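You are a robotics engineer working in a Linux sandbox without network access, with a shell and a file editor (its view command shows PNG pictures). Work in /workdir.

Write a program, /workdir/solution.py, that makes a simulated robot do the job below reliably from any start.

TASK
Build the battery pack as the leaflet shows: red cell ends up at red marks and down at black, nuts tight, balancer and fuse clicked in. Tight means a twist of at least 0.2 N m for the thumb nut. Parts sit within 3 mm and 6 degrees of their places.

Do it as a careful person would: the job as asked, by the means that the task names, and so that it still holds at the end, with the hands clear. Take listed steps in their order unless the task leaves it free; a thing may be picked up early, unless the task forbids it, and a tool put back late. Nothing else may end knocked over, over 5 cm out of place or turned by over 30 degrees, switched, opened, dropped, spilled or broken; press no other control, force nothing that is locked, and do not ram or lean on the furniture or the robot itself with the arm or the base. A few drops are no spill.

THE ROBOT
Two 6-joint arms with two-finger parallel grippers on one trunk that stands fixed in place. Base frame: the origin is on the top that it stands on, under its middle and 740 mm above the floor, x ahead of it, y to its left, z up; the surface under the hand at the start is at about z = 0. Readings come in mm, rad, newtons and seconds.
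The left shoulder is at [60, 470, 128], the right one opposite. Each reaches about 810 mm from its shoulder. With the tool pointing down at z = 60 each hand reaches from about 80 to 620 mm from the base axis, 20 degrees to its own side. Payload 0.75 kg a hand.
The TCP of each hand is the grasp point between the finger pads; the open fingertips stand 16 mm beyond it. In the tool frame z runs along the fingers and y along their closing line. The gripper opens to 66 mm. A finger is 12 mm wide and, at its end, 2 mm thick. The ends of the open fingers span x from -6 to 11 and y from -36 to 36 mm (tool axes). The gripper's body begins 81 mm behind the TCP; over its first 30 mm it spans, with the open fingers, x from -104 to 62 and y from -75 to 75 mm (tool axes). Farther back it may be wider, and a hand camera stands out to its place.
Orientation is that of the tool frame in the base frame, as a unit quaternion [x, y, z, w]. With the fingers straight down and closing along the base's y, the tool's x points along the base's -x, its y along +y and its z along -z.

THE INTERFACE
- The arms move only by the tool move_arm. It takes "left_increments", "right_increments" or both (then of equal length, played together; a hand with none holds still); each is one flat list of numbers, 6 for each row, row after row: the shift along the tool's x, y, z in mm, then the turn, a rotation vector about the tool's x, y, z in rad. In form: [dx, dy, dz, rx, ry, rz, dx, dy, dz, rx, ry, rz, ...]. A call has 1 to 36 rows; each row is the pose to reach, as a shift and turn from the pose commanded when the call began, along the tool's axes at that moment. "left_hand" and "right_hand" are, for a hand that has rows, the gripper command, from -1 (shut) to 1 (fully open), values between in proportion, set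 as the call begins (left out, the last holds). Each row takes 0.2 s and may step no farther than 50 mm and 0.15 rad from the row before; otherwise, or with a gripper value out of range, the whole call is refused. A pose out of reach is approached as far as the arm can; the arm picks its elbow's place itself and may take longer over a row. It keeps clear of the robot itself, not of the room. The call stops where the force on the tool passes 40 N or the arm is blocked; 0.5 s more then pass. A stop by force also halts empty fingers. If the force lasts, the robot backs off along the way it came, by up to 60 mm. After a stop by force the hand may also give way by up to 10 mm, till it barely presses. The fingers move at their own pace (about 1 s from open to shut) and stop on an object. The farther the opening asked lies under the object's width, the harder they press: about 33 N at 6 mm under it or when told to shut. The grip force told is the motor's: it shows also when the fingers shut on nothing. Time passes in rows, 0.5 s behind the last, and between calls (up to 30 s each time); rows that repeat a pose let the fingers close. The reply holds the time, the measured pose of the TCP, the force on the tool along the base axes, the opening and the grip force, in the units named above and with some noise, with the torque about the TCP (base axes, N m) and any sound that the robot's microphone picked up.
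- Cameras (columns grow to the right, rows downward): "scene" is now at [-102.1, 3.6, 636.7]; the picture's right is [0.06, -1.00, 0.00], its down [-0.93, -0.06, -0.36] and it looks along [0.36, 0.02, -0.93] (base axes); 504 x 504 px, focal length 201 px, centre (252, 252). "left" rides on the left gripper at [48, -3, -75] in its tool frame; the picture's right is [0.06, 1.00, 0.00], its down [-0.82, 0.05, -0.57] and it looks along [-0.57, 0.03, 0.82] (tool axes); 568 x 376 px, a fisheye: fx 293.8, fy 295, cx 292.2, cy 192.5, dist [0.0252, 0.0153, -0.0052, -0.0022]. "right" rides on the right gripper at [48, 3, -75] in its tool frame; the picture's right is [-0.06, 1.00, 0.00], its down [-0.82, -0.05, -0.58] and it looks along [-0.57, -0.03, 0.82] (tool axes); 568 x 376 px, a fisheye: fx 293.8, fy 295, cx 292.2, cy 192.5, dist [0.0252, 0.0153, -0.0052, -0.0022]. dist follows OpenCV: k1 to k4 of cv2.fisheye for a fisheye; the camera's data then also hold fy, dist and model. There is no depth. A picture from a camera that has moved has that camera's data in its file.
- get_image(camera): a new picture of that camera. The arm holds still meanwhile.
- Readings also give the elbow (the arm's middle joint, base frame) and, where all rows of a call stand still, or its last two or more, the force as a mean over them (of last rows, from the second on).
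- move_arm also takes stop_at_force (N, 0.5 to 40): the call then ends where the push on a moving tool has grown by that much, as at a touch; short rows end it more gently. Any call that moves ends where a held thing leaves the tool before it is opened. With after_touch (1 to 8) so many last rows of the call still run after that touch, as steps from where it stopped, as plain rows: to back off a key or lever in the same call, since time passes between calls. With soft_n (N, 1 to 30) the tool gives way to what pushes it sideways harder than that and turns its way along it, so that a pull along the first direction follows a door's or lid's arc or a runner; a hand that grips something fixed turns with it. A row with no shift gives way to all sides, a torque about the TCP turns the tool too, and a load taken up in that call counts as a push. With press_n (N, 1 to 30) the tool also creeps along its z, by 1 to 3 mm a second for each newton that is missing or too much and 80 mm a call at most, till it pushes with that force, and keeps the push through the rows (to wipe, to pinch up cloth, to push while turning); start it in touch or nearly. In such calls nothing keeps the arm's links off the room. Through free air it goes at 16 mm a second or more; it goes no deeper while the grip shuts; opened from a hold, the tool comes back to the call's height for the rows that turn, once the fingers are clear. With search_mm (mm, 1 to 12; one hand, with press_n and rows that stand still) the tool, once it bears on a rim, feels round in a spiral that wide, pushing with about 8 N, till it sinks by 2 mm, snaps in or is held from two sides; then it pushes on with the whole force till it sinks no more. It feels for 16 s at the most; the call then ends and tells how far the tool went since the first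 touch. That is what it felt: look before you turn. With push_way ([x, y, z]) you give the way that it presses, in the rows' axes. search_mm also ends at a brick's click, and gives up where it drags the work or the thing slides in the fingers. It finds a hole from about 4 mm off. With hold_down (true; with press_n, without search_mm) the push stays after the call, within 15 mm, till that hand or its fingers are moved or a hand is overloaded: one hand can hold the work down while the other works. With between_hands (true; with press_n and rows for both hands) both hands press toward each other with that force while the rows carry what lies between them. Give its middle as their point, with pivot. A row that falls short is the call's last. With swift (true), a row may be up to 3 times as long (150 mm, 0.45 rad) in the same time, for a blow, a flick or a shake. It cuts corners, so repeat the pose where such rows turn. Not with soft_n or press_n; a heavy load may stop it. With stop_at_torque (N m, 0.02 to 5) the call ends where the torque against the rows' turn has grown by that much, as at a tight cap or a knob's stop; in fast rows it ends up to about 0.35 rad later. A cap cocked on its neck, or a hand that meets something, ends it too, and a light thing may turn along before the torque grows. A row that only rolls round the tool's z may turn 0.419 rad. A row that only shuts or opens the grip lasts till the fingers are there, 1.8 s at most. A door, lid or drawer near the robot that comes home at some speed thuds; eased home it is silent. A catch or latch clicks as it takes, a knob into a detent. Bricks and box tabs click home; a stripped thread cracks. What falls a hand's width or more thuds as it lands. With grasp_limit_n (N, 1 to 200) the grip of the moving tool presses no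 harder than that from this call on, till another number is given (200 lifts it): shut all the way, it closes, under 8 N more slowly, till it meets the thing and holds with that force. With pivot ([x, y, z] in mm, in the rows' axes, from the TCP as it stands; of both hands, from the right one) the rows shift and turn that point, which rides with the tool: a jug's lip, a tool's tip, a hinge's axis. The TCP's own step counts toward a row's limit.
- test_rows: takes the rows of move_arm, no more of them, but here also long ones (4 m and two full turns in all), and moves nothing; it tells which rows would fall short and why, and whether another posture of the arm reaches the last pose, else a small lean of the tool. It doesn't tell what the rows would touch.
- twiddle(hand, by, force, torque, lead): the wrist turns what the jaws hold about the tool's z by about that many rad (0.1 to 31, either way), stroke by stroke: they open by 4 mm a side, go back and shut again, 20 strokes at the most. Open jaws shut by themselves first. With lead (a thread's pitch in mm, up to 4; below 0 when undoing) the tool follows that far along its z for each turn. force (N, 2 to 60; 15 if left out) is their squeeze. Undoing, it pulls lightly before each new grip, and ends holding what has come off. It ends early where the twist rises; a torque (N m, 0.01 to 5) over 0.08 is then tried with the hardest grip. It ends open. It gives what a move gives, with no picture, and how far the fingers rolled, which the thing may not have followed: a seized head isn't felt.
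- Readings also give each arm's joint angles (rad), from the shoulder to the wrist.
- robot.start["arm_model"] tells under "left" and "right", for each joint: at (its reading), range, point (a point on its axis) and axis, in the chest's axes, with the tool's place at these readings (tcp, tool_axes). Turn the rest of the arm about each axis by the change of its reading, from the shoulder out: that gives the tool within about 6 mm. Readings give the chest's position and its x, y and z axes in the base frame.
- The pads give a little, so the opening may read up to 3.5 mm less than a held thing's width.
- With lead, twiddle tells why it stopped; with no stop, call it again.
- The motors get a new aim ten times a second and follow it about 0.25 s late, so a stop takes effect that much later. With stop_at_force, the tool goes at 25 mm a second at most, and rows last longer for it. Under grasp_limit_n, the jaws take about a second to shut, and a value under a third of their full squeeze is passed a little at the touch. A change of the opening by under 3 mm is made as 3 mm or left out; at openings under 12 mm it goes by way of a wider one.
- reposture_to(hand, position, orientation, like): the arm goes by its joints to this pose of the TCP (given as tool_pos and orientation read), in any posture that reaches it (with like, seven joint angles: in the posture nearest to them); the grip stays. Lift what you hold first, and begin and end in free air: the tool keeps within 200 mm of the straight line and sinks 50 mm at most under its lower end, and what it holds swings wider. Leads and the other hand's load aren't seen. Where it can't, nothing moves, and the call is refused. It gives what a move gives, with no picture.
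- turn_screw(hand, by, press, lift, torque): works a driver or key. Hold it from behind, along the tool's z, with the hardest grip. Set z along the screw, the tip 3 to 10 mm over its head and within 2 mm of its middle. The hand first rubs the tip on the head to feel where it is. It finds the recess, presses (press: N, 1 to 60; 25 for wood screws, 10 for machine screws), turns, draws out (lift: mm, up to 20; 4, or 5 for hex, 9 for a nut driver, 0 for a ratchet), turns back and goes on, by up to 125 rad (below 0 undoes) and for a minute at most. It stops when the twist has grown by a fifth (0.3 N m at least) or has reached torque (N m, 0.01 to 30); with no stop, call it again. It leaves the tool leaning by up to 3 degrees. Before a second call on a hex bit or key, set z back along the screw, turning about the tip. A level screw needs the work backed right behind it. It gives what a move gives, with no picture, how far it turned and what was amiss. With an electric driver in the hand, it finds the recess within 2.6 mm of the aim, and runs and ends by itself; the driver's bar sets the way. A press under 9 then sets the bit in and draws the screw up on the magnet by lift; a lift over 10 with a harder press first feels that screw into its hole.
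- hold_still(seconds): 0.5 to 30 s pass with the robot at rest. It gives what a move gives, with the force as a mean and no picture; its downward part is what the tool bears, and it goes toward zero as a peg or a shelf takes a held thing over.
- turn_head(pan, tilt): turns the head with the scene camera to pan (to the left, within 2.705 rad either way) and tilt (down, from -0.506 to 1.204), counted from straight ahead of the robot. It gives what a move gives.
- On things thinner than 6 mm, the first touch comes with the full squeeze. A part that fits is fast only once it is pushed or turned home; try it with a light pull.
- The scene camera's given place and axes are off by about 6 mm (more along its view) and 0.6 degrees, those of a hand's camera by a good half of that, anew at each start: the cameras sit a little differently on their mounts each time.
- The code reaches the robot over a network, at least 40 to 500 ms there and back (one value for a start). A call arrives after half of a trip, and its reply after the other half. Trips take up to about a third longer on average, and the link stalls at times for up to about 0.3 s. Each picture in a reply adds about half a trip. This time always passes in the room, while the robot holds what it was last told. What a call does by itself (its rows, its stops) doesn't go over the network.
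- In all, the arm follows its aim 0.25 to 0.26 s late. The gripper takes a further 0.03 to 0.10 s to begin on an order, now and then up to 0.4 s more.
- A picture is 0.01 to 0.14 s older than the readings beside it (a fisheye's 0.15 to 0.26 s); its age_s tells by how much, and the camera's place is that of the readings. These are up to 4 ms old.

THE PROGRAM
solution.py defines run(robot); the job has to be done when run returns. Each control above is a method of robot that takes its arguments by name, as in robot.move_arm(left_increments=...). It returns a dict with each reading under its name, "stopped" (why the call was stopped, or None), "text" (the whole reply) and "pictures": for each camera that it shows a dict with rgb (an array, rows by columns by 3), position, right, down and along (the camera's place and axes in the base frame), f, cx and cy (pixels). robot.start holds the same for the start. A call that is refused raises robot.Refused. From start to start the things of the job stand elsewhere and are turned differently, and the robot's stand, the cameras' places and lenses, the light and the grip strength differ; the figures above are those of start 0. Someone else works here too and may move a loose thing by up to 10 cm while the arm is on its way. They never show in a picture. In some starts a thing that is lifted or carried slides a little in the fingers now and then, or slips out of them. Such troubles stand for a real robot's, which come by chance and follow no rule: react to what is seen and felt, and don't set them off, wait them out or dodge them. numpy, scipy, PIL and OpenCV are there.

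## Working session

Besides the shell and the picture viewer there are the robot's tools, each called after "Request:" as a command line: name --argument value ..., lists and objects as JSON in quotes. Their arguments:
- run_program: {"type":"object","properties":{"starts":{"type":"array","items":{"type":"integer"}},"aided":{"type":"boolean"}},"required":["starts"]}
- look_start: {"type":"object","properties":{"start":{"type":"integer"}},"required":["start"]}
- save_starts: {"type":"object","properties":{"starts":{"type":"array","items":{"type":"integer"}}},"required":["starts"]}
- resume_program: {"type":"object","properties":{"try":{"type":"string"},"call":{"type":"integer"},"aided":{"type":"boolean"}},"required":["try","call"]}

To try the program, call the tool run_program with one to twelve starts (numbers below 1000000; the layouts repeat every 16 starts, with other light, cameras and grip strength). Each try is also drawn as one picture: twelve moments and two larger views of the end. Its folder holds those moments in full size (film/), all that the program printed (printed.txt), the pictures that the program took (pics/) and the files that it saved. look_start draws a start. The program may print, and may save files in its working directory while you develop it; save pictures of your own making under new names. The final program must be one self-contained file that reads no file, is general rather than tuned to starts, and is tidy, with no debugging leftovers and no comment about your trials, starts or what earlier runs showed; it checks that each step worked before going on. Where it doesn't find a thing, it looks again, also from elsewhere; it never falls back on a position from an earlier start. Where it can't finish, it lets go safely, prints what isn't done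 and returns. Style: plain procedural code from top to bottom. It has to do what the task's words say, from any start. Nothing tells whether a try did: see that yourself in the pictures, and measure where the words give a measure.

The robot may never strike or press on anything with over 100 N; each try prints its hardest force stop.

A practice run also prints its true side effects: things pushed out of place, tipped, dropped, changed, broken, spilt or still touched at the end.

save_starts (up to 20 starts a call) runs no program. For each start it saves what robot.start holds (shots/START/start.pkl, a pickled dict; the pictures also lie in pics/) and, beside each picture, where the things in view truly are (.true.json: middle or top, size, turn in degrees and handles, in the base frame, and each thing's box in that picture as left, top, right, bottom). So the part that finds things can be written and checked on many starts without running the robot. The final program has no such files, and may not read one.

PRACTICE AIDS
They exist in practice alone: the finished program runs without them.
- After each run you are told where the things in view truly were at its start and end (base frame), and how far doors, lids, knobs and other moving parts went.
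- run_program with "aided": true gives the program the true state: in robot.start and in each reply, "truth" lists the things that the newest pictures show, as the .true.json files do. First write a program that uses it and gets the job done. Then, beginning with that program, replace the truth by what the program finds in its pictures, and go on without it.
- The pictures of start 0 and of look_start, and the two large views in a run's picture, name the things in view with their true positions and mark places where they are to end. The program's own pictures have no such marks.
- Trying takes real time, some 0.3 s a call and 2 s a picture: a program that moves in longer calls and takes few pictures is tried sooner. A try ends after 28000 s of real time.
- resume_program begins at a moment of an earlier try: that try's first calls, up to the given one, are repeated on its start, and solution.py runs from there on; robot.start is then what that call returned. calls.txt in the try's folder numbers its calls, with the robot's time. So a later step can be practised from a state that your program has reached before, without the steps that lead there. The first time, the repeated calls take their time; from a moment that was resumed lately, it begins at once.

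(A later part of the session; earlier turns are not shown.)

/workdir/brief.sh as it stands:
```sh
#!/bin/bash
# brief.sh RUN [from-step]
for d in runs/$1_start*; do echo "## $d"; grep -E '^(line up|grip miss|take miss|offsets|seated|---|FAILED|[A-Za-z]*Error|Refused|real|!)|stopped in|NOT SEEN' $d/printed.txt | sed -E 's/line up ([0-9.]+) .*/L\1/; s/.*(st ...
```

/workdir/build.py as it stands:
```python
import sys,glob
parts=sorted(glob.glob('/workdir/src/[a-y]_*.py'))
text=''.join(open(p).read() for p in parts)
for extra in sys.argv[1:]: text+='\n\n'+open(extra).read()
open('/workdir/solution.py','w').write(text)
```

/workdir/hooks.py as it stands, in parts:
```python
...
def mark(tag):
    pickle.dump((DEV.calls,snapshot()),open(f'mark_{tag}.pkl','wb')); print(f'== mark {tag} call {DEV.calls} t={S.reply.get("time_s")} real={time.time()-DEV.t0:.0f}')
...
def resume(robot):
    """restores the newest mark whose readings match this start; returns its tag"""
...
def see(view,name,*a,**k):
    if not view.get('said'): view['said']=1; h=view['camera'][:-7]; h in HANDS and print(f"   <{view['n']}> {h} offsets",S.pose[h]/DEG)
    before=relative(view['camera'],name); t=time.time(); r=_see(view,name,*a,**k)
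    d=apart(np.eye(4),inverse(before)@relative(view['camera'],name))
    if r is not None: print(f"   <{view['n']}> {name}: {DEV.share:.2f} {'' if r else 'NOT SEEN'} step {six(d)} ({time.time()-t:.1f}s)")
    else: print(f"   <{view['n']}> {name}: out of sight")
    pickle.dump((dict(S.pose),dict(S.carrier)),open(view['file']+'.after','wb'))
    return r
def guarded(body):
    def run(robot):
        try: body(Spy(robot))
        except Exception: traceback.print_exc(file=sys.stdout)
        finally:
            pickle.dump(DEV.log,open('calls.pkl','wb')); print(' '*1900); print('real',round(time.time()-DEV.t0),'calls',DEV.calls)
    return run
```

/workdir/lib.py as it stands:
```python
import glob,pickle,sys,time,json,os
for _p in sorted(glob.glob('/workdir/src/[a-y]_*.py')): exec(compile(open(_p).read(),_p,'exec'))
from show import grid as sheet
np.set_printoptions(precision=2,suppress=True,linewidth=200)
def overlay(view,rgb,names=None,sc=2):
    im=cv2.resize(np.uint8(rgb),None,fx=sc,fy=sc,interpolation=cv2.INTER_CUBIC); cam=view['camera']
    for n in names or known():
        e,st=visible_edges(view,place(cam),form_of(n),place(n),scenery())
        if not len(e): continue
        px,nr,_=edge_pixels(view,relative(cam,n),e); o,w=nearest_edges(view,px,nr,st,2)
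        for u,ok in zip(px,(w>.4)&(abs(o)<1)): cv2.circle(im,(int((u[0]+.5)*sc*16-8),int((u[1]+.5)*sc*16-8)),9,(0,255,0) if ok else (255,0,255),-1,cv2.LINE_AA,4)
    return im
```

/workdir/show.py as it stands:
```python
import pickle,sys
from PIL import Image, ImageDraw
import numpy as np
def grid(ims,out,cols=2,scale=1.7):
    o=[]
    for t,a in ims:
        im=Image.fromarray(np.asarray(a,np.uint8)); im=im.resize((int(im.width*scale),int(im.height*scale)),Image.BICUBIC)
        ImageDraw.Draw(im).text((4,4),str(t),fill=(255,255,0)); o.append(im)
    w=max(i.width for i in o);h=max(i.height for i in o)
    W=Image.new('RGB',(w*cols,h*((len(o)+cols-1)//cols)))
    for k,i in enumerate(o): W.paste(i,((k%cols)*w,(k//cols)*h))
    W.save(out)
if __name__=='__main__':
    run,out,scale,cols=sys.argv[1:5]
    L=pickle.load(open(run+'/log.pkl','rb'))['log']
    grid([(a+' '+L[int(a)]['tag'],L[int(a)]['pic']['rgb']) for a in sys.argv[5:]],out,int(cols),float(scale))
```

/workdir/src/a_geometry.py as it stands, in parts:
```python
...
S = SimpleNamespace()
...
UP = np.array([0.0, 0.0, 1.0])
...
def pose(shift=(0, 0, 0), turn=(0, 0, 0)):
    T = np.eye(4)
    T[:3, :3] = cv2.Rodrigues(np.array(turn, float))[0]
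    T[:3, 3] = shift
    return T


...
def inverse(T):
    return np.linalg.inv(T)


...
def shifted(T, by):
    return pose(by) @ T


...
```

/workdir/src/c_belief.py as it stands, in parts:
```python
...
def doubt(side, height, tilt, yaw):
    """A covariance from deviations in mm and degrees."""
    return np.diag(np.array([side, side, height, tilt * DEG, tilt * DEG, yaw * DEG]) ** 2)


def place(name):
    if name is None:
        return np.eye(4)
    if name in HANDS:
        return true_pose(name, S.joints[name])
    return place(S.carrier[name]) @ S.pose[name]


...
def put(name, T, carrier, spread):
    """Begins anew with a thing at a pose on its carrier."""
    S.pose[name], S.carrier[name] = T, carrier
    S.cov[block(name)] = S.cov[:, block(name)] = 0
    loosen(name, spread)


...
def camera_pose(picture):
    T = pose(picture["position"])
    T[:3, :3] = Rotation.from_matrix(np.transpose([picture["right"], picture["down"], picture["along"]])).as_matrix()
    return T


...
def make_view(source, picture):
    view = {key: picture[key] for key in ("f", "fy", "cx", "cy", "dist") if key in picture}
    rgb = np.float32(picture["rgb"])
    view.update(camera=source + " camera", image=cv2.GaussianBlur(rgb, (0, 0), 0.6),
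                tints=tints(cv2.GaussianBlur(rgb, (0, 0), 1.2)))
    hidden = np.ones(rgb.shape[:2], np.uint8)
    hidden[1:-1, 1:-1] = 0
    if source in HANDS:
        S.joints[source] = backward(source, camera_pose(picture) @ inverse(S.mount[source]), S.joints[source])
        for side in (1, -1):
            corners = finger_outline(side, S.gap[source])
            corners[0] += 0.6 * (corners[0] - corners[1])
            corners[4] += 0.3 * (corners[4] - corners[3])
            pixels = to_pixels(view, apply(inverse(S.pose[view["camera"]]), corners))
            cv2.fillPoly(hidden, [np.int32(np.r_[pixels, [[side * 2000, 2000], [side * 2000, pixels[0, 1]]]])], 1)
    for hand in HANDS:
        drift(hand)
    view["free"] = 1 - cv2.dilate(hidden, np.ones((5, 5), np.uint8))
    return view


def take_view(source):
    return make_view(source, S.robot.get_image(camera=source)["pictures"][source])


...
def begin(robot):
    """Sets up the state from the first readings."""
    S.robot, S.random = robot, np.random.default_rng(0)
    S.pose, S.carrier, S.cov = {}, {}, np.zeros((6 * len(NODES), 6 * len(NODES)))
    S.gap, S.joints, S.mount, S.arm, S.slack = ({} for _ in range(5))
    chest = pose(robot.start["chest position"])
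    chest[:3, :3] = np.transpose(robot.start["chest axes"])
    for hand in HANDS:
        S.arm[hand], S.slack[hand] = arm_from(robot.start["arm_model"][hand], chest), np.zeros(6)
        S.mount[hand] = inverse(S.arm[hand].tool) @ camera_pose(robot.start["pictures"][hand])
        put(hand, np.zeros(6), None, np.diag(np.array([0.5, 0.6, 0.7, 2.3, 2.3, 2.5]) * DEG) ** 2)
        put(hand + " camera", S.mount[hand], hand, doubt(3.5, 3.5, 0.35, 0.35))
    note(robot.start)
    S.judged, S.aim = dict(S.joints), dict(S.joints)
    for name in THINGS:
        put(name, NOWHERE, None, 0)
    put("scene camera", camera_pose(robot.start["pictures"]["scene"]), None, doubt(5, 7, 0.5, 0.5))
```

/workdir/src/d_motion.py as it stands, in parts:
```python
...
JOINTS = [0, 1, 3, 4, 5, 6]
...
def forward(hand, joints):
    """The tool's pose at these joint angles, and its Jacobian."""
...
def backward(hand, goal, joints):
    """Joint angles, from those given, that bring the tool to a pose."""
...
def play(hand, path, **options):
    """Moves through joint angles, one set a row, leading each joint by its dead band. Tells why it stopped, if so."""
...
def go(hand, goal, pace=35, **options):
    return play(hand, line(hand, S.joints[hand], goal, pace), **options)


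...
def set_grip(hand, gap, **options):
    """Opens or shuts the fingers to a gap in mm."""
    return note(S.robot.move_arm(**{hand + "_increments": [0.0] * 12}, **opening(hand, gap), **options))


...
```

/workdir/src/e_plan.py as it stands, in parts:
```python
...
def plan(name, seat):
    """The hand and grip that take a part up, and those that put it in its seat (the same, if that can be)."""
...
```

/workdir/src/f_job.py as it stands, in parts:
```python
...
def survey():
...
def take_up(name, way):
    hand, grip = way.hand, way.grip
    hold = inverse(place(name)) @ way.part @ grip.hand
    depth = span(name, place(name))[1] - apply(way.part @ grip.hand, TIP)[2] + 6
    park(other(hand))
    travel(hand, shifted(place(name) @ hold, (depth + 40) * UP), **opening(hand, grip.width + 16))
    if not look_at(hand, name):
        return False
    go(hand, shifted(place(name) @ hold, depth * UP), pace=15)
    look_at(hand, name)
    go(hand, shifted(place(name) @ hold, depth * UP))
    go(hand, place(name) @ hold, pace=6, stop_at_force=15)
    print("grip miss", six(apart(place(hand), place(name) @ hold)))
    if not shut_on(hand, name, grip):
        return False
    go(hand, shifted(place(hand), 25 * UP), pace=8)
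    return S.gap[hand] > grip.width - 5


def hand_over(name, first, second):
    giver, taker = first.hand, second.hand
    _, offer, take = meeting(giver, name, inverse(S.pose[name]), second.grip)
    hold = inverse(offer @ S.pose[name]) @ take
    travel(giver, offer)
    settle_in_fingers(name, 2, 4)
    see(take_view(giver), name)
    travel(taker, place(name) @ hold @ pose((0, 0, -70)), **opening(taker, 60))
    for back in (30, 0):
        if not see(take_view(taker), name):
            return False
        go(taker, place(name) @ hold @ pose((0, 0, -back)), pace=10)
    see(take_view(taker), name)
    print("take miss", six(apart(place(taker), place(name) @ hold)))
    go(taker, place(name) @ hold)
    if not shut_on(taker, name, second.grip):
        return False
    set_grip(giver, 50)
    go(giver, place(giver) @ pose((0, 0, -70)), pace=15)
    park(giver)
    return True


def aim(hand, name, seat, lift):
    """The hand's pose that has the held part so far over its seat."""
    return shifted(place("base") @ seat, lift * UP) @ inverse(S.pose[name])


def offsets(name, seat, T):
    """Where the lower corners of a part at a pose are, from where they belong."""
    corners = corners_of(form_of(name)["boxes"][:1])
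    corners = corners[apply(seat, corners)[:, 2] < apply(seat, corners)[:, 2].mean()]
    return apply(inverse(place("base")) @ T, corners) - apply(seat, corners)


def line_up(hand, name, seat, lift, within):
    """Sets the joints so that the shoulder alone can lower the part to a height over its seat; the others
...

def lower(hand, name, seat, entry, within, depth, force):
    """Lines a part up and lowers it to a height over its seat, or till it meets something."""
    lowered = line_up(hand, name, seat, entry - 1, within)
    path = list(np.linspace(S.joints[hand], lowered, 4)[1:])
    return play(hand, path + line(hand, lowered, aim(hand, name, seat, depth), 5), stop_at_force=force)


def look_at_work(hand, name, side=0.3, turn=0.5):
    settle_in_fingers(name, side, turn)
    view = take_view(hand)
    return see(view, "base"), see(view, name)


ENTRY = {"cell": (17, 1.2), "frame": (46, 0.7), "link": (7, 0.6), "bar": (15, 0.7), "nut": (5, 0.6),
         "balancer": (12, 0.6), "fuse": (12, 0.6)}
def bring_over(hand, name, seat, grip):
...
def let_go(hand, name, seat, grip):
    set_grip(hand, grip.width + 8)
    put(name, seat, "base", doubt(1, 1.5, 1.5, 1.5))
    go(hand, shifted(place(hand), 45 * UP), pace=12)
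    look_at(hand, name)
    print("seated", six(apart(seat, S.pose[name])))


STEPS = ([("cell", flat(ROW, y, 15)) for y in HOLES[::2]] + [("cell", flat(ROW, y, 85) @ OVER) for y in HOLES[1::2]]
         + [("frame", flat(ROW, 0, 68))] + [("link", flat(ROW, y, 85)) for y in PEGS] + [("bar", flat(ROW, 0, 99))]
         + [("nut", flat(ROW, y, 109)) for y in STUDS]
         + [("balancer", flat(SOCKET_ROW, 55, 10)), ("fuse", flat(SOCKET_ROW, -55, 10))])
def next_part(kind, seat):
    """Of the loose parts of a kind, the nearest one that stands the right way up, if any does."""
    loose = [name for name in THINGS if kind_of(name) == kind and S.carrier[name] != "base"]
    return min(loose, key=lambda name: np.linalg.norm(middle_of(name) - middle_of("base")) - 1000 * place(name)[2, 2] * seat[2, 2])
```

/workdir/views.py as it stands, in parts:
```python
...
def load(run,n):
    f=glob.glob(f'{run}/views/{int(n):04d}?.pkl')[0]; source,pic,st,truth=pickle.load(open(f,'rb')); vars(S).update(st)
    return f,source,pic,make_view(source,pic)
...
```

```bash
cd /workdir && python3 - <<'E'
def sub(path,a,b,n=1):
    s=open(path).read(); assert s.count(a)>=1,(path,a); open(path,'w').write(s.replace(a,b) if n==0 else s.replace(a,b,n))
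c='src/c_belief.py'; f='src/f_job.py'
sub(c,"        S.joints[source] = backward(source, camera_pose(picture) @ inverse(S.mount[source]), S.joints[source])\n","")
sub(c,"S.gap, S.joints, S.mount, S.arm, S.slack = ({} for _ in range(5))","S.gap, S.joints, S.arm, S.slack = {}, {}, {}, {}")
sub(c,'''        S.mount[hand] = inverse(S.arm[hand].tool) @ camera_pose(robot.start["pictures"][hand])
''','''        mount = inverse(S.arm[hand].tool) @ camera_pose(robot.start["pictures"][hand])
''')
sub(c,"S.mount[hand], hand","mount, hand")
sub(f,"pace=6, stop_at_force=15)","pace=6)")
s=open(f).read(); i=s.index('def lower('); j=s.index('def look_at_work')
s=s[:i]+'''def height_over(name, seat):
    return offsets(name, seat, place(name))[:, 2].mean()


def lower(hand, name, seat, entry, within, depth):
    """Lines a part up and lowers it to a height over its seat, unless it catches where it should enter."""
    lowered = line_up(hand, name, seat, entry - 1, within)
    trial = lowered + (lowered - S.joints[hand]) * 4 / 6
    play(hand, list(np.linspace(S.joints[hand], trial, 4)[1:]))
    print("entered", offsets(name, seat, place(name)).mean(0) - (0, 0, entry), S.reply[hand + "_contact_force"])
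    if height_over(name, seat) < entry - 2.5:
        go(hand, aim(hand, name, seat, depth), pace=5)


'''+s[j:]
open(f,'w').write(s)
sub(f,"if not see(take_view(taker), name):","if not see(take_view(taker), name, least=0.4):")
E
cat > exp3.py <<'E'
def step(i):
    kind,seat=STEPS[i]
    for k in range(3):
        name=next_part(kind,seat); a,b=plan(name,seat); print('---',i,name,a.hand,a.grip.width,a.grip.price,b.hand,b.grip.price)
        was=S.pose[name],S.carrier[name]
        if take_up(name,a): break
        print('FAILED take'); put(name,*was,doubt(3,1,3,3)); set_grip(a.hand,50)
    else: return
    if a is not b and not hand_over(name,a,b): print('FAILED handover'); return
    h=b.hand
    seat=bring_over(h,name,seat,b.grip); entry,within=ENTRY[kind]
    for k in range(3):
        lower(h,name,seat,entry,within,-2)
        look_at_work(h,name,1,3); o=offsets(name,seat,place(name)); print('offsets',o.mean(0),o[:,2].max().round(1),S.reply[h+'_contact_force'])
        if o[:,2].max()<4.5: break
        go(h,shifted(place(h),(entry+6-o[:,2].min())*UP),pace=8); look_at_work(h,name,1,3)
        go(h,aim(h,name,seat,entry+6));look_at_work(h,name)
    else: print('FAILED insert'); return
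    let_go(h,name,seat,b.grip); mark(i); return True
def body(robot):
    if robot.start['time_s']==0: begin(robot); survey(); mark('-1'); first=0
    else: first=int(resume(robot))+1
    for i in range(first,11):
        if not step(i): break
run=guarded(body)
E
sed -i 's/(line up|grip miss/(line up|entered|grip miss/' brief.sh; python3 build.py hooks.py exp3.py
```

```text
(no output)
```

Request:
run_program --starts '[0,1,4,8]'

```text
start 0: the program ran to its end; ended at 175 s after 104 calls; force stops 0; side effects: bp cell4 is still touched; picture: runs/016_start0/film.png
truly, at the start (base frame, mm): pack base middle [205.0, 45.0, 58.0], turned -88.0 degrees; round cell middle [270.0, 328.0, 40.0], turned -113.0 degrees; round cell middle [238.0, 397.0, 40.0], turned -63.0 degrees; round cell middle [198.0, 301.0, 40.0], turned -13.0 degrees; round cell middle [250.0, 280.0, 40.0], turned 37.0 degrees; round cell middle [218.0, 349.0, 40.0], turned 87.0 degrees; round cell middle [290.0, 376.0, 40.0], turned 137.0 degrees; cell frame middle [45.0, 190.0, 12.0], turned -73.0 degrees; clamp bar middle [41.0, -235.0, 5.0], turned -83.0 degrees; cell link middle [148.0, -177.0, 15.0], turned -93.0 degrees; cell link middle [149.0, -249.0, 15.0], turned -89.0 degrees; cell link middle [149.0, -321.0, 15.0], turned -85.0 degrees; thumb nut middle [239.0, -293.0, 15.0], turned -90.0 degrees; thumb nut middle [204.0, -338.0, 15.0], turned -90.0 degrees; balancer module middle [228.0, -173.0, 30.0], turned -90.0 degrees; fuse middle [229.0, -236.0, 26.0], turned -90.0 degrees
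truly, at the end (base frame, mm): pack base middle [205.0, 45.0, 58.0], turned -88.0 degrees; round cell middle [227.0, 60.0, 50.0], turned -149.0 degrees; round cell middle [238.0, 398.0, 40.0], turned -63.0 degrees; round cell middle [224.0, 120.0, 50.0], turned -33.0 degrees; round cell middle [249.0, 280.0, 40.0], turned 37.0 degrees; round cell middle [229.0, 1.0, 75.0], turned 53.0 degrees; round cell middle [289.0, 376.0, 40.0], turned 137.0 degrees; cell frame middle [45.0, 190.0, 12.0], turned -73.0 degrees; clamp bar middle [41.0, -235.0, 5.0], turned -83.0 degrees; cell link middle [148.0, -177.0, 15.0], turned -93.0 degrees; cell link middle [149.0, -249.0, 15.0], turned -89.0 degrees; cell link middle [149.0, -321.0, 15.0], turned -85.0 degrees; thumb nut middle [239.0, -293.0, 15.0], turned -90.0 degrees; thumb nut middle [204.0, -338.0, 15.0], turned -90.0 degrees; balancer module middle [228.0, -173.0, 30.0], turned -90.0 degrees; fuse middle [229.0, -236.0, 26.0], turned -90.0 degrees
15.5] 15.6 [-3.0, 11.6, 0.2]
   [101] move l r2  t=172.2 p=[228.4, -4.5, 105.4] F=[1.3, -2.2, -5.2] gap=20.0  
   <102> left offsets [-0.9  0.5 -0.2  1.9  0.4 -1.9]
   <102> base: 0.89  step [-0.1 -0.1  0.  -0.   0.  -0. ] (0.2s)
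   <102> cell 2: 0.63  step [ 0.  -0.  -0.1 -0.   0.  -0. ] (0.5s)
   [103] move l r2  t=174.4 p=[229.5, -3.9, 106.9] F=[-4.0, 11.0, -2.6] gap=20.0  
   <104> left offsets [-0.9  0.5 -0.2  1.8  0.4 -1.9]
   <104> base: 0.90  step [ 0.   0.  -0.1  0.  -0.   0. ] (0.2s)
   <104> cell 2: 0.61  step [ 0.1 -0.  -0.  -0.  -0.1 -0. ] (0.2s)
FAILED insert
                                                                                                                                                                                                                                                                                                                                                                                                                                                                                                                                                                                                                                                                                                                                                                                                                                                                                                                                                                                                                                                                                                                                                                                                                                                                                                                                                                                                                                                                                                                                                                                                                                                                                                                                                                                                                                                                                                                                                                            
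real 361 calls 104

start 1: the program ran to its end; ended at 336 s after 154 calls; force stops 0; side effects: bp cell5 is still touched; picture: runs/016_start1/film.png
truly, at the start (base frame, mm): pack base middle [225.0, 102.0, 58.0], turned -113.0 degrees; round cell middle [292.0, 347.0, 40.0], turned -103.0 degrees; round cell middle [250.0, 411.0, 40.0], turned -53.0 degrees; round cell middle [226.0, 309.0, 40.0], turned -3.0 degrees; round cell middle [281.0, 297.0, 40.0], turned 47.0 degrees; round cell middle [238.0, 360.0, 40.0], turned 97.0 degrees; round cell middle [304.0, 398.0, 40.0], turned 147.0 degrees; cell frame middle [89.0, 233.0, 12.0], turned -91.0 degrees; clamp bar middle [0.0, -180.0, 5.0], turned -72.0 degrees; cell link middle [148.0, -163.0, 15.0], turned -75.0 degrees; cell link middle [170.0, -231.0, 15.0], turned -71.0 degrees; cell link middle [193.0, -299.0, 15.0], turned -67.0 degrees; thumb nut middle [270.0, -246.0, 15.0], turned -72.0 degrees; thumb nut middle [251.0, -299.0, 15.0], turned -72.0 degrees; balancer module middle [223.0, -135.0, 30.0], turned -72.0 degrees; fuse middle [243.0, -195.0, 26.0], turned -72.0 degrees
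truly, at the end (base frame, mm): pack base middle [225.0, 102.0, 58.0], turned -113.0 degrees; round cell middle [250.0, 107.0, 50.0], turned -144.0 degrees; round cell middle [239.0, 80.0, 50.0], turned -138.0 degrees; round cell middle [275.0, 162.0, 50.0], turned -59.0 degrees; round cell middle [263.0, 135.0, 50.0], turned -8.0 degrees; round cell middle [227.0, 52.0, 50.0], turned 41.0 degrees; round cell middle [215.0, 26.0, 77.0], turned -93.0 degrees; cell frame middle [89.0, 233.0, 12.0], turned -91.0 degrees; clamp bar middle [0.0, -180.0, 5.0], turned -72.0 degrees; cell link middle [148.0, -163.0, 15.0], turned -75.0 degrees; cell link middle [170.0, -231.0, 15.0], turned -71.0 degrees; cell link middle [193.0, -299.0, 15.0], turned -67.0 degrees; thumb nut middle [270.0, -246.0, 15.0], turned -72.0 degrees; thumb nut middle [251.0, -299.0, 15.0], turned -72.0 degrees; balancer module middle [223.0, -135.0, 30.0], turned -72.0 degrees; fuse middle [243.0, -195.0, 26.0], turned -72.0 degrees
] 16.1 [-2.2, -5.6, 2.8]
   [151] move r r2  t=332.9 p=[214.1, 27.6, 103.0] F=[-0.2, -0.6, 0.4] gap=20.2  
   <152> right offsets [-0.  -0.2  0.2 -1.2  0.9  1.1]
   <152> base: 0.84  step [-0.2 -0.1 -0.3 -0.   0.   0. ] (0.2s)
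   <152> cell 6: 0.50 NOT SEEN step [ 0.  0.  0.  0. -0.  0.] (0.4s)
   [153] move r r2  t=335.5 p=[212.2, 28.5, 106.2] F=[-1.1, -3.3, -0.2] gap=20.2  
   <154> right offsets [-0.  -0.3  0.1 -1.3  0.9  1.2]
   <154> base: 0.82  step [ 0.1 -0.1  0.  -0.  -0.  -0. ] (0.2s)
   <154> cell 6: 0.67  step [-0.   0.  -0.   0.1 -0.1 -0. ] (0.4s)
FAILED insert
                                                                                                                                                                                                                                                                                                                                                                                                                                                                                                                                                                                                                                                                                                                                                                                                                                                                                                                                                                                                                                                                                                                                                                                                                                                                                                                                                                                                                                                                                                                                                                                                                                                                                                                                                                                                                                                                                                                                                                            
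real 622 calls 154

start 4: the program ran to its end; ended at 148 s after 89 calls; force stops 0; side effects: bp cell0 is still touched; picture: runs/016_start4/film.png
truly, at the start (base frame, mm): pack base middle [174.0, 16.0, 58.0], turned -98.0 degrees; round cell middle [210.0, 306.0, 40.0], turned -83.0 degrees; round cell middle [148.0, 351.0, 40.0], turned -33.0 degrees; round cell middle [160.0, 248.0, 40.0], turned 17.0 degrees; round cell middle [216.0, 254.0, 40.0], turned 67.0 degrees; round cell middle [154.0, 300.0, 40.0], turned 117.0 degrees; round cell middle [204.0, 358.0, 40.0], turned 167.0 degrees; cell frame middle [51.0, 210.0, 12.0], turned -98.0 degrees; clamp bar middle [-4.0, -233.0, 5.0], turned -101.0 degrees; cell link middle [123.0, -214.0, 15.0], turned -72.0 degrees; cell link middle [149.0, -282.0, 15.0], turned -68.0 degrees; cell link middle [174.0, -349.0, 15.0], turned -64.0 degrees; thumb nut middle [249.0, -292.0, 15.0], turned -69.0 degrees; thumb nut middle [232.0, -346.0, 15.0], turned -69.0 degrees; balancer module middle [197.0, -183.0, 30.0], turned -69.0 degrees; fuse middle [219.0, -242.0, 26.0], turned -69.0 degrees
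truly, at the end (base frame, mm): pack base middle [174.0, 16.0, 58.0], turned -98.0 degrees; round cell middle [190.0, -33.0, 77.0], turned -99.0 degrees; round cell middle [148.0, 352.0, 40.0], turned -33.0 degrees; round cell middle [206.0, 87.0, 50.0], turned 2.0 degrees; round cell middle [216.0, 255.0, 40.0], turned 67.0 degrees; round cell middle [198.0, 27.0, 50.0], turned 102.0 degrees; round cell middle [203.0, 358.0, 40.0], turned 167.0 degrees; cell frame middle [51.0, 210.0, 12.0], turned -98.0 degrees; clamp bar middle [-4.0, -233.0, 5.0], turned -101.0 degrees; cell link middle [123.0, -214.0, 15.0], turned -72.0 degrees; cell link middle [149.0, -282.0, 15.0], turned -68.0 degrees; cell link middle [174.0, -349.0, 15.0], turned -64.0 degrees; thumb nut middle [249.0, -292.0, 15.0], turned -69.0 degrees; thumb nut middle [232.0, -346.0, 15.0], turned -69.0 degrees; balancer module middle [197.0, -183.0, 30.0], turned -69.0 degrees; fuse middle [219.0, -242.0, 26.0], turned -69.0 degrees
5 -0.7 15.4] 15.5 [0.5, -2.8, 3.7]
   [86] move l r2  t=145.6 p=[187.1, -37.9, 108.4] F=[-1.0, -1.3, -6.6] gap=20.0  
   <87> left offsets [-0.8  0.7 -0.3 -0.1  1.   2.3]
   <87> base: 0.88  step [ 0.5  0.2  0.1  0.  -0.1  0. ] (0.2s)
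   <87> cell 5: 0.58  step [ 0.1 -0.1  0.1 -0.2 -0.1 -0. ] (0.5s)
   [88] move l r2  t=147.5 p=[187.2, -39.3, 111.5] F=[-3.4, 15.5, -3.7] gap=20.0  
   <89> left offsets [-0.8  0.7 -0.3 -0.   1.   2.3]
   <89> base: 0.89  step [-0.3 -0.  -0.  -0.   0.  -0. ] (0.2s)
   <89> cell 5: 0.62  step [-0.1  0.2 -0.   0.2  0.1  0. ] (0.2s)
FAILED insert
                                                                                                                                                                                                                                                                                                                                                                                                                                                                                                                                                                                                                                                                                                                                                                                                                                                                                                                                                                                                                                                                                                                                                                                                                                                                                                                                                                                                                                                                                                                                                                                                                                                                                                                                                                                                                                                                                                                                                                            
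real 305 calls 89

start 8: the program ran to its end; ended at 255 s after 113 calls; force stops 0; side effects: none; picture: runs/016_start8/film.png
truly, at the start (base frame, mm): pack base middle [222.0, -15.0, 58.0], turned -87.0 degrees; round cell middle [198.0, 251.0, 40.0], turned -105.0 degrees; round cell middle [157.0, 315.0, 40.0], turned -55.0 degrees; round cell middle [130.0, 215.0, 40.0], turned -5.0 degrees; round cell middle [184.0, 201.0, 40.0], turned 45.0 degrees; round cell middle [143.0, 265.0, 40.0], turned 95.0 degrees; round cell middle [211.0, 301.0, 40.0], turned 145.0 degrees; cell frame middle [9.0, 228.0, 12.0], turned -69.0 degrees; clamp bar middle [-15.0, -217.0, 5.0], turned -101.0 degrees; cell link middle [199.0, -237.0, 15.0], turned -89.0 degrees; cell link middle [204.0, -308.0, 15.0], turned -85.0 degrees; cell link middle [208.0, -380.0, 15.0], turned -81.0 degrees; thumb nut middle [296.0, -348.0, 15.0], turned -86.0 degrees; thumb nut middle [264.0, -395.0, 15.0], turned -86.0 degrees; balancer module middle [279.0, -228.0, 30.0], turned -86.0 degrees; fuse middle [283.0, -291.0, 26.0], turned -86.0 degrees
truly, at the end (base frame, mm): pack base middle [222.0, -15.0, 58.0], turned -87.0 degrees; round cell middle [240.0, 61.0, 50.0], turned -1.0 degrees; round cell middle [242.0, 31.0, 50.0], turned 18.0 degrees; round cell middle [210.0, 302.0, 40.0], turned 154.0 degrees; cell frame middle [9.0, 228.0, 12.0], turned -69.0 degrees; clamp bar middle [-15.0, -217.0, 5.0], turned -101.0 degrees; cell link middle [199.0, -237.0, 15.0], turned -89.0 degrees; cell link middle [204.0, -308.0, 15.0], turned -85.0 degrees; cell link middle [208.0, -380.0, 15.0], turned -81.0 degrees; thumb nut middle [296.0, -348.0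, 15.0], turned -86.0 degrees; thumb nut middle [264.0, -395.0, 15.0], turned -86.0 degrees; balancer module middle [279.0, -228.0, 30.0], turned -86.0 degrees; cell carrier middle [169.0, 259.0, 12.0], turned -105.0 degrees; safety goggles middle [510.0, 480.0, 37.0], turned -100.0 degrees; leaflet middle [501.0, 44.0, 133.0], turned -85.0 degrees
he measured one stopped in row 3 (left hand): the held thing left the tool; the commanded pose is now the measured one
   <110> left offsets [-0.5  0.4 -0.3  1.   0.4 -0.2]
   <110> cell 6: 0.12 NOT SEEN step [-0.  0.  0.  0.  0.  0.] (0.3s)
   [111] move r r36 {'right_hand': 0.8181818181818181} t=249.3 p=[228.3, -41.2, 352.0] F=[-6.4, -6.5, 0.8] gap=60.0  
   [112] move r r34 {'right_hand': 0.8181818181818181} t=254.3 p=[199.9, 116.9, 417.5] F=[-3.0, -13.6, 1.0] gap=60.0  
   <113> right offsets [ 2.6  0.3 -0.3 -5.5 -0.3  1.7]
   <113> cell 6: out of sight
FAILED handover
                                                                                                                                                                                                                                                                                                                                                                                                                                                                                                                                                                                                                                                                                                                                                                                                                                                                                                                                                                                                                                                                                                                                                                                                                                                                                                                                                                                                                                                                                                                             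                                                                                                                                                                                                                                                                                                                                                                                                                                               
real 467 calls 113
```

```bash
cd /workdir && ./brief.sh 016 0 520; grep -E '\[(10[3-9]|110)\]' runs/016_start8/printed.txt | cut -c1-260; sed -n 104,110p runs/016_start8/calls.txt
```

```text
## runs/016_start0
NS<2 fuse: 0.50> | 
--- 0 cell 1 left 21 0.0 left 0.0 | grip miss [0.3 -1.2 0.2 -0.4 0.1 0.3] | L1.0 | entered [-0.7 0.5 -1.4] [1.7, -1.8, 5.2] | offsets [-0.7 0.3 15.6] 15.7 [1.7, -1.8, 5.2] | L0.23 | entered [-0.5 0.4 -6.3] [1.2, -1.1, 2.3] | offsets [-0.2 -0.9 -2.5] -2.3 [-0.9, 0.3, 6.6] | seated [-0.1 0.1 -1.4 -0. -0.1 -0. ] | 
--- 1 cell 5 left 21 0.0 left 0.0 | grip miss [0.7 -1.5 0.1 -0.1 -0.2 0. ] | L1.5 | L0.96 | entered [-0.9 1.4 -1.5] [-1.0, 3.7, 3.6] | offsets [-1. 1. 15.6] 15.7 [-1.0, 3.7, 3.6] | L1.74 | L0.94 | entered [-0.7 0.2 -7.2] [-0.2, 1.4, 1.1] | offsets [0.1 -0.3 -1.5] -1.4 [0.2, 0.1, 2.4] | seated [0. 0.3 -1.3 0.1 0.1 -0. ] | 
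--- 2 cell 2 left 21 0.0 left 0.0 | grip miss [-1.9 1.2 -0.6 -0.1 -0.1 0. ] | STOP(the held thing left the tool) | FAILED take | 
--- 2 cell 2 left 21 0.0 left 0.0 | grip miss [0.7 -0.2 1.6 -0.3 -0.1 -0.2] | L2.17 | L1.53 | L0.63 | entered [0.9 -0.9 -0.8] [-2.7, 9.9, -1.2] | offsets [1.2 -0.9 16.3] 16.4 [-2.7, 9.9, -1.2] | L0.7 | entered [-0.5 -0.6 -1.5] [0.6, 3.2, 4.8] | offsets [-0.6 -0.6 15.5] 15.5 [0.6, 3.2, 4.8] | L1.3 | L0.9 | entered [-0.9 0.2 -1.7] [-3.0, 11.6, 0.2] | offsets [-0.6 -0.3 15.5] 15.6 [-3.0, 11.6, 0.2] | FAILED insert | real 361 calls 104 | 

## runs/016_start1
--- 0 cell 1 left 21 0.0 left 0.0 | grip miss [-1. -1.2 1.4 -0.2 -0.5 0.1] | L2.62 | L2.53 | L0.27 | entered [-0.8 1.2 -5. ] [-0.2, 0.7, 2.1] | offsets [0.4 -0.3 -1.4] -1.2 [-0.5, 0.2, 5.0] | seated [0.4 -0. -1.3 -0.4 -0.3 0. ] | 
--- 1 cell 5 left 21 0.0 left 0.0 | grip miss [0.4 0.1 -0.3 -0. -0.1 -0.1] | NS<38 cell 5: 0.53> | L0.88 | entered [0.4 0.8 -2.6] [0.4, -0.2, 3.1] | offsets [1.1 -0.2 -1.1] -0.8 [1.7, -0.5, 3.8] | seated [-0.2 0.1 -1.4 -0. -0.3 0. ] | 
--- 2 cell 2 left 21 0.0 left 0.0 | grip miss [-0.4 -0.5 -0.3 -0.1 -0.1 -0.1] | L1.92 | L1.5 | L1.74 | L0.79 | entered [-1.2 1.2 -6. ] [-1.4, 6.9, -1.2] | offsets [0.2 -0.3 -1. ] -0.8 [0.5, -0.4, 2.9] | seated [-0.3 -0. -1.7 -0. -0.2 0. ] | 
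--- 3 cell 4 left 21 0.0 left 0.0 | NS<71 cell 4: 0.54> | grip miss [1. 2.2 0.6 0.1 -0.4 0.1] | NS<79 cell 4: 0.54> | L1.33 | L0.97 | entered [-0.2 -0.3 -4.8] [-0.6, 1.3, 2.5] | NS<84 cell 4: 0.47> | offsets [0.3 -0.2 -1.4] -1.3 [2.0, -2.0, 5.3] | seated [-0.1 0.8 -2.4 0.4 0.7 0. ] | 
--- 4 cell 3 left 21 0.0 left 0.0 | grip miss [-0.3 -1. 0.4 -0.1 0.1 -0.5] | L0.69 | entered [0.1 0.4 -3.7] [1.5, -0.6, 3.7] | NS<103 cell 3: 0.49> | offsets [-0.3 0.3 -1.9] -1.9 [1.3, -1.0, 2.7] | seated [-0.4 0.4 -2.5 -0.6 0.3 0. ] | 
--- 5 cell 6 left 21 0.0 right 0.0 | grip miss [-1. 0.3 1.3 0.2 0.2 -0.2] | NS<123 cell 6: 0.55> | take miss [-1.2 -0.8 1.2 0.2 0.1 0.2] | L0.36 | entered [-0.2 -1.1 -1.7] [-1.4, -5.0, 1.4] | offsets [-0.5 -0.9 15.6] 15.6 [-1.4, -5.0, 1.4] | NS<140 cell 6: 0.54> | L0.66 | entered [-0.7 -0.1 -1.3] [1.0, 1.9, 4.1] | offsets [-0.6 -0.2 15.6] 15.7 [1.0, 1.9, 4.1] | L0.96 | entered [0.8 0.2 -0.8] [-2.2, -5.6, 2.8] | NS<150 cell 6: 0.52> | offsets [0.5 0.1 16. ] 16.1 [-2.2, -5.6, 2.8] | NS<152 cell 6: 0.50> | FAILED inse

## runs/016_start4
--- 0 cell 1 left 21 0.0 left 0.0 | grip miss [-0.3 0.9 0.5 -0.3 0. 0.2] | L1.26 | L0.8 | entered [-0.5 0.5 -4.6] [-2.8, 5.9, -0.6] | offsets [0.3 0.1 -2.2] -2.1 [1.4, -1.2, 2.6] | seated [0.1 0.4 -1.4 -0.3 -0. -0. ] | 
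--- 1 cell 2 left 21 0.0 left 0.0 | grip miss [0.6 0.1 0.3 0.2 -0.2 -0.2] | L1.61 | L2.54 | L0.78 | entered [-1.3 0.1 -1.2] [-2.6, 9.7, -1.2] | offsets [-1.3 0.2 15.7] 15.8 [-2.6, 9.7, -1.2] | L1.09 | entered [-0.6 0.6 -7.4] [-0.2, 3.9, 1.0] | offsets [0.4 -0.4 -2.4] -2.3 [2.3, -3.1, 3.8] | seated [0.3 -0.1 -1.1 -0.6 0. -0. ] | 
--- 2 cell 5 left 21 0.0 left 0.0 | grip miss [0.6 0.4 0.7 -0.1 -0.1 0.4] | L1.68 | L1.28 | entered [0.8 0.8 -1. ] [-1.6, 6.5, -0.5] | offsets [0.5 0.8 16. ] 16.1 [-1.6, 6.5, -0.5] | L1.33 | L1.67 | L1.31 | entered [-1.9 -2.2 -0.2] [-2.6, 15.2, 0.2] | offsets [-2.4 -0.8 16.7] 17.0 [-2.6, 15.2, 0.2] | L0.48 | entered [0.1 -0.6 -1.8] [0.5, -2.8, 3.7] | offsets [0.5 -0.7 15.4] 15.5 [0.5, -2.8, 3.7] | FAILED insert | real 305 calls 89 | 

## runs/016_start8
NS<2 balancer: 0.53> | NS<2 fuse: 0.49> | 
--- 0 cell 1 left 21 0.0 left 0.0 | grip miss [0.1 1.1 -0.9 0.1 -0.3 -0. ] | L2.08 | L1.04 | entered [-0.6 1.8 -6.2] [-2.3, 6.2, -1.1] | offsets [-0.3 0.5 -1. ] -0.8 [0.5, 0.1, 3.6] | seated [-0.2 0.2 -1.6 0.1 0.1 0. ] | 
--- 1 cell 5 left 21 0.0 left 0.0 | grip miss [-1.5 1.3 -0.5 0. 0.3 -0.3] | L0.7 | entered [-0.6 0.2 -4.8] [1.3, -1.6, 2.5] | offsets [-0.1 0.3 -1.5] -1.3 [1.1, 0.0, 3.6] | seated [-0.1 0.3 -1.3 -0.2 0.1 0. ] | 
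--- 2 cell 2 left 21 1.0 left 1.0 | grip miss [0.9 -0.3 -0.5 -0.1 -0.2 -0.2] | NS<55 cell 2: 0.51> | L1.0 | entered [0.5 0.7 -7.8] [-2.3, 5.5, 1.1] | offsets [0.2 -0.2 0.5] 0.7 [0.5, -3.2, 1.8] | seated [0.2 0.2 -1.6 -0.6 -0.1 -0. ] | 
--- 3 cell 4 left 21 0.0 left 0.0 | NS<66 cell 4: 0.43> | grip miss [-0.1 -0.7 0.3 0.1 0.1 -0.1] | NS<74 cell 4: 0.51> | L0.78 | entered [-0.6 1.2 -5.3] [-1.7, 3.7, 0.0] | NS<78 cell 4: 0.43> | offsets [0. 0.6 -1.3] -1.2 [0.1, 0.5, 3.0] | seated [0.4 0.7 -1.3 0.4 0.4 -0. ] | 
--- 4 cell 3 left 21 1.0 left 1.0 | grip miss [-0.4 0.2 -0.3 -0.1 0.2 -0. ] | L0.99 | entered [-0.5 1. -5. ] [0.7, 0.6, 2.4] | offsets [-0.1 0.3 -1.8] -1.7 [0.6, -1.2, 2.6] | seated [-0. 1. -1.6 -0.4 0.1 0. ] | 
--- 5 cell 6 left 21 0.0 right 0.0 | grip miss [-0.5 -0.4 -0.4 0. 0.1 -0. ] | STOP(the held thing left the tool) | NS<110 cell 6: 0.12> | FAILED handover | real 467 calls 113 | 

   [103] move l r4  t=229.2 p=[212.8, 298.0, 98.6] F=[-0.7, -1.2, 3.8] gap=36.8  
   [105] move l r2  t=231.3 p=[211.2, 297.4, 97.9] F=[-1.5, -0.2, 2.4] gap=36.8  
   [106] move l r6  t=233.4 p=[212.4, 298.4, 71.9] F=[0.7, -1.3, 3.7] gap=36.8  
   [107] move l r2 {'left_hand': -1.0} t=235.1 p=[211.7, 298.7, 71.4] F=[-1.3, 0.5, 3.8] gap=19.9  
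   [108] move l r5  t=237.0 p=[210.8, 299.5, 98.3] F=[0.5, -0.8, -5.2] gap=19.8  
   [109] move l r36  t=239.5 p=[211.2, 299.6, 185.8] F=[-0.3, 0.5, -0.6] gap=0.0 stopped in row 3 (left hand): the held thing left the tool; the commanded pose is now the measured one stopped in row 3 (left hand): the held thing left the tool; the commanded po
104 229.6 s get_image
105 231.3 s move_arm
106 233.4 s move_arm
107 235.1 s move_arm
108 237.0 s move_arm
109 239.5 s move_arm
110 239.9 s get_image
```

View /workdir/runs/016_start8/film.png

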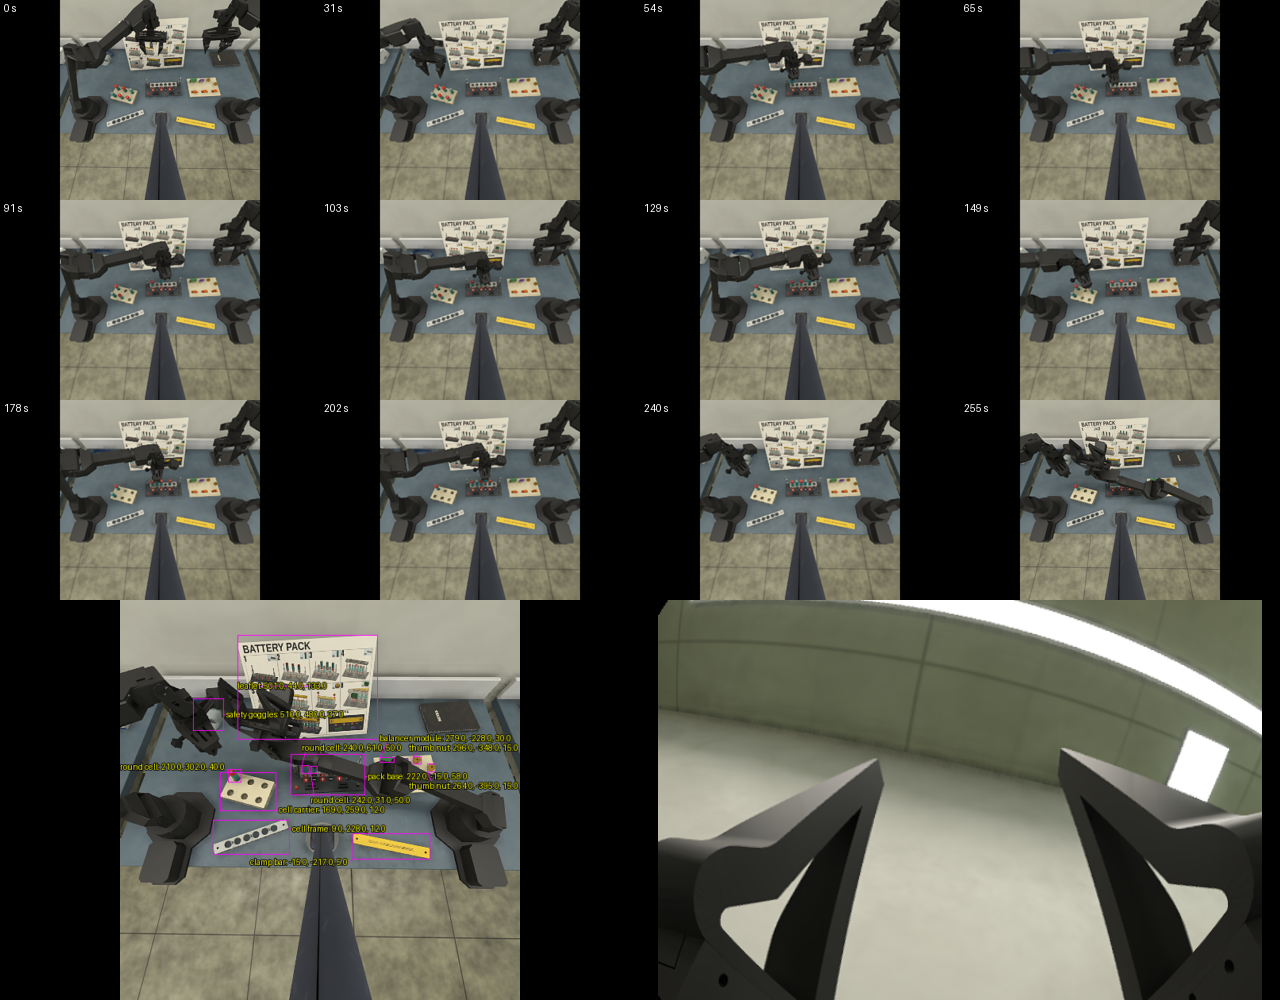

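```bash
cd /workdir && export OMP_NUM_THREADS=1 && cat > an11.py <<'E'
from lib import *
np.set_printoptions(precision=1,suppress=True,linewidth=220)
run,a,b=sys.argv[1],int(sys.argv[2]),int(sys.argv[3]); h=sys.argv[4] if len(sys.argv)>4 else 'left'
st=pickle.load(open(sorted(glob.glob(run+'/views/*l.pkl'))[0],'rb'))[2]; vars(S).update(st)
C=forward(h,S.joints[h])[0]; q=S.joints[h]; aim0=q
for n,name,k,r in pickle.load(open(run+'/calls.pkl','rb')):
    rows=k.get(h+'_increments')
    if rows is None: continue
    T=pose(r[h+'_tool_pos'],Rotation.from_quat(r[h+'_orientation']).as_rotvec()); raw=np.array(r[h+'_joint angles'])[JOINTS]
    qq=backward(h,T,raw); C=C@pose(rows[-6:-3],rows[-3:])
    if r['stopped']: C=T
    aim=backward(h,C,qq); J=forward(h,qq)[1].copy(); J[:3]/=1000; tau=-J.T@np.r_[r[h+'_contact_force'],r[h+'_wrist_torque']]
    if a<=n<=b: print(n,'r%d'%(len(rows)//6),'daim',(aim-aim0)*1000,'dq',(qq-q)*1000,'aim-q',(aim-qq)*1000,'tau',tau*10)
    q,aim0=qq,aim
E
python3 an11.py runs/016_start0 12 45; grep -E '^(line up|entered|   \[)' runs/016_start0/printed.txt | sed -n '10,22p' | cut -c1-110
```

```text
12 r2 daim [-0. -0.  0.  0.  0. -0.] dq [ 0.6  0.6  1.   3.1 -0.7 -1. ] aim-q [-0.1  8.6 -1.4  4.4  4.7 -6.5] tau [ 0.6  8.4 15.3 -0.3  2.8 -1.1]
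13 r5 daim [ -0.6 -71.3 -65.4   2.4 105.6  -0.7] dq [ -2.7 -59.5 -52.4   5.7 101.2  -3.3] aim-q [  2.   -3.1 -14.3   1.    9.1  -4. ] tau [ -0.6 -11.9 -16.8  -0.9  -0.5  -0.7]
14 r14 daim [ 240.7  518.3 -653.8   -4.4  168.5 -106.9] dq [ 240.8  517.6 -683.7  -12.3  181.6  -98.8] aim-q [  1.9  -2.4  15.6   9.   -4.  -12.1] tau [-0.5  8.1  6.5 -1.6 -0.4 -1.4]
16 r4 daim [  6.1  12.9  58.6   8.1 -75.9  -0.3] dq [  2.6   6.5  66.3   2.6 -79.2  -4.8] aim-q [ 5.4  4.   7.9 14.5 -0.7 -7.6] tau [ 6.2  9.   8.7  2.9  0.7 -0.9]
18 r2 daim [  1.9  -0.1   4.6   0.6 -11.8  11.9] dq [ 0.1  2.5  1.4  4.5 -8.6 -1.3] aim-q [ 7.2  1.4 11.  10.6 -3.9  5.7] tau [ 2.7 10.5  9.9  2.8  0.5  0.7]
19 r4 daim [-1.8 26.9  0.9  2.7  0.6 -3.7] dq [ 0.7 11.3  7.2  0.4 -9.4  5.4] aim-q [ 4.6 17.   4.8 12.9  6.2 -3.4] tau [ 2.2 20.7 21.5  1.4  4.4  0.8]
21 r2 daim [ -0.1 -40.7 -24.3   0.2  21.9   3.3] dq [ -0.6 -10.8 -13.5   1.9  34.9  -2. ] aim-q [  5.1 -13.   -6.   11.2  -6.9   1.8] tau [  3.9 -19.3 -12.1   3.    1.9   0.7]
23 r2 daim [  5.7  32.4 -14.5 -18.3  10.5   7.1] dq [  5.9  10.7 -12.1 -14.5   9.5   6.3] aim-q [ 4.9  8.7 -8.4  7.5 -5.9  2.6] tau [  5.6  -7.  -29.5   1.9 -16.    0.6]
25 r2 daim [ -0.1 -24.2  19.9  -0.7 -18.2   1.3] dq [  1.1  -1.6   4.6  -0.2 -19.    3.2] aim-q [  3.7 -13.9   6.9   7.1  -5.1   0.7] tau [ 5.9 -2.9 28.9  3.7 20.6  1.1]
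26 r4 daim [ 1.1 47.6 -0.1 -0.2 -0.6  0.5] dq [ 2.1 24.5  5.4 -1.6 -8.2  6.2] aim-q [ 2.7  9.2  1.4  8.5  2.5 -5.1] tau [ 1.1  9.  10.5  2.3  2.4  1.3]
27 r4 daim [-10.2  13.8  28.8   7.3 -50.2 -13.1] dq [ -2.4  19.7  20.2   4.  -40.3  -7. ] aim-q [ -5.1   3.3  10.   11.7  -7.4 -11.2] tau [-1.6 23.5 13.4 -0.6 -3.8 -1.1]
29 r2 daim [ 0. -0.  0. -0. -0.  0.] dq [-0.1 -0.4  0.2  0.   0.2 -0.1] aim-q [ -5.    3.7   9.8  11.7  -7.6 -11.1] tau [ 0.7 -0.3 -2.2 -0.  -0.7  0.3]
30 r5 daim [  -1.8  -72.6 -101.4    0.8  145.2    0. ] dq [ -5.3 -52.8 -84.7   6.1 136.9 -11.6] aim-q [ -1.6 -16.1  -7.    6.4   0.6   0.6] tau [ -0.6 -15.7 -12.   -0.9   0.4   0.7]
32 r12 daim [-527.8 -443.9  507.    -4.8  -70.3   90.4] dq [-519.8 -466.6  499.4    2.2  -79.9   99.9] aim-q [-9.6  6.6  0.6 -0.5 10.2 -9. ] tau [-3.7  9.2 11.2 -4.2 -0.1 -1.2]
34 r4 daim [  -6.3   62.4   79.8   -7.6 -129.5   -3.6] dq [  -9.9   60.3   75.7   -0.3 -126.1   -8.3] aim-q [-5.9  8.6  4.7 -7.8  6.9 -4.2] tau [-2.4  9.  10.1 -3.9 -0.4 -1.6]
36 r2 daim [-0.   7.3  0.1 -5.7 -0.  -0. ] dq [-0.2  9.   0.5 -9.6  3.6 -0.2] aim-q [-5.7  6.9  4.2 -3.9  3.3 -4.1] tau [-2.7  7.6  7.7 -3.1 -1.2 -0.6]
37 r6 daim [  -0.4   48.7   52.     6.6 -102.1    0. ] dq [  -2.4   45.8   54.1    4.6 -101.7   -3.4] aim-q [-3.8  9.8  2.1 -1.9  2.9 -0.6] tau [-3.6  7.   9.3 -2.7  0.5 -0.7]
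38 r2 daim [-0.  0. -0.  0.  0. -0.] dq [ 0.6  0.4  2.4 -1.5 -6.6  1.6] aim-q [-4.4  9.4 -0.2 -0.4  9.5 -2.2] tau [-0.4 10.1 18.  -0.3  3.8 -0.9]
39 r5 daim [  1.2 -68.9 -60.5  -1.3  93.7   1.5] dq [ -2.4 -60.1 -48.2   3.7  99.3  -5.3] aim-q [ -0.9   0.6 -12.6  -5.4   3.9   4.6] tau [ -0.4 -12.8 -11.   -0.6   2.1   0.5]
40 r17 daim [ 593.3  576.3 -800.4   -4.4  251.6  -32. ] dq [ 594.5  577.6 -817.7  -21.4  250.8  -18.7] aim-q [-2.  -0.8  4.7 11.6  4.6 -8.7] tau [ 2.6 11.7  9.4  1.7  0.6 -1.1]
42 r3 daim [  0.5  10.4  40.9  11.9 -53.8  14. ] dq [  0.2  14.2  34.1  12.6 -47.1   2. ] aim-q [-1.7 -4.6 11.5 10.9 -2.1  3.3] tau [-3.6 12.1 11.6  0.2  2.3  1.3]
44 r2 daim [ -0.1 -32.5  19.8  -8.1 -27.8   2. ] dq [ -0.4 -12.6  21.2  -9.4 -29.1   7.5] aim-q [ -1.4 -24.5  10.   12.2  -0.8  -2.2] tau [-0.6 -3.6 29.6  0.6 23.1  1.1]
45 r2 daim [ -0.2   0.    1.    7.2  -1.1 -11.6] dq [-0.8 -0.9  1.8 10.5 -0.4 -8.2] aim-q [ -0.9 -23.6   9.3   9.   -1.4  -5.7] tau [ -0.5 -10.7  10.3   0.3  13.4  -0.6]
   [14] move l r14  t=52.7 p=[229.2, 115.5, 129.1] F=[-0.3, -0.5, 2.3] gap=20.0  
   [16] move l r4  t=55.7 p=[226.1, 118.3, 107.7] F=[1.6, -0.2, 2.5] gap=20.0  
   [18] move l r2  t=57.6 p=[225.8, 116.8, 106.3] F=[1.2, -0.5, 3.0] gap=20.0  
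line up 1.0 [-3.5  0.   1.8  5.8  1.1 -6.1]
   [19] move l r4  t=59.2 p=[225.2, 117.2, 99.9] F=[1.7, -1.8, 5.2] gap=20.0  
entered [-0.7  0.5 -1.4] [1.7, -1.8, 5.2]
   [21] move l r2  t=61.3 p=[224.1, 119.5, 107.9] F=[1.3, 0.0, -5.2] gap=20.0  
   [23] move l r2  t=63.4 p=[225.2, 118.2, 107.2] F=[-2.2, 8.4, -1.6] gap=20.0  
   [25] move l r2  t=65.2 p=[225.8, 115.8, 106.5] F=[6.2, -9.0, -1.1] gap=20.0  
line up 0.23 [ 0.6  0.   0.4 -1.5 -1.4  0.7]
   [26] move l r4  t=66.7 p=[225.0, 116.2, 95.4] F=[1.2, -1.1, 2.3] gap=20.0  
entered [-0.5  0.4 -6.3] [1.2, -1.1, 2.3]
   [27] move l r4  t=68.3 p=[225.4, 115.5, 82.0] F=[-0.9, 0.3, 6.6] gap=20.0  
```

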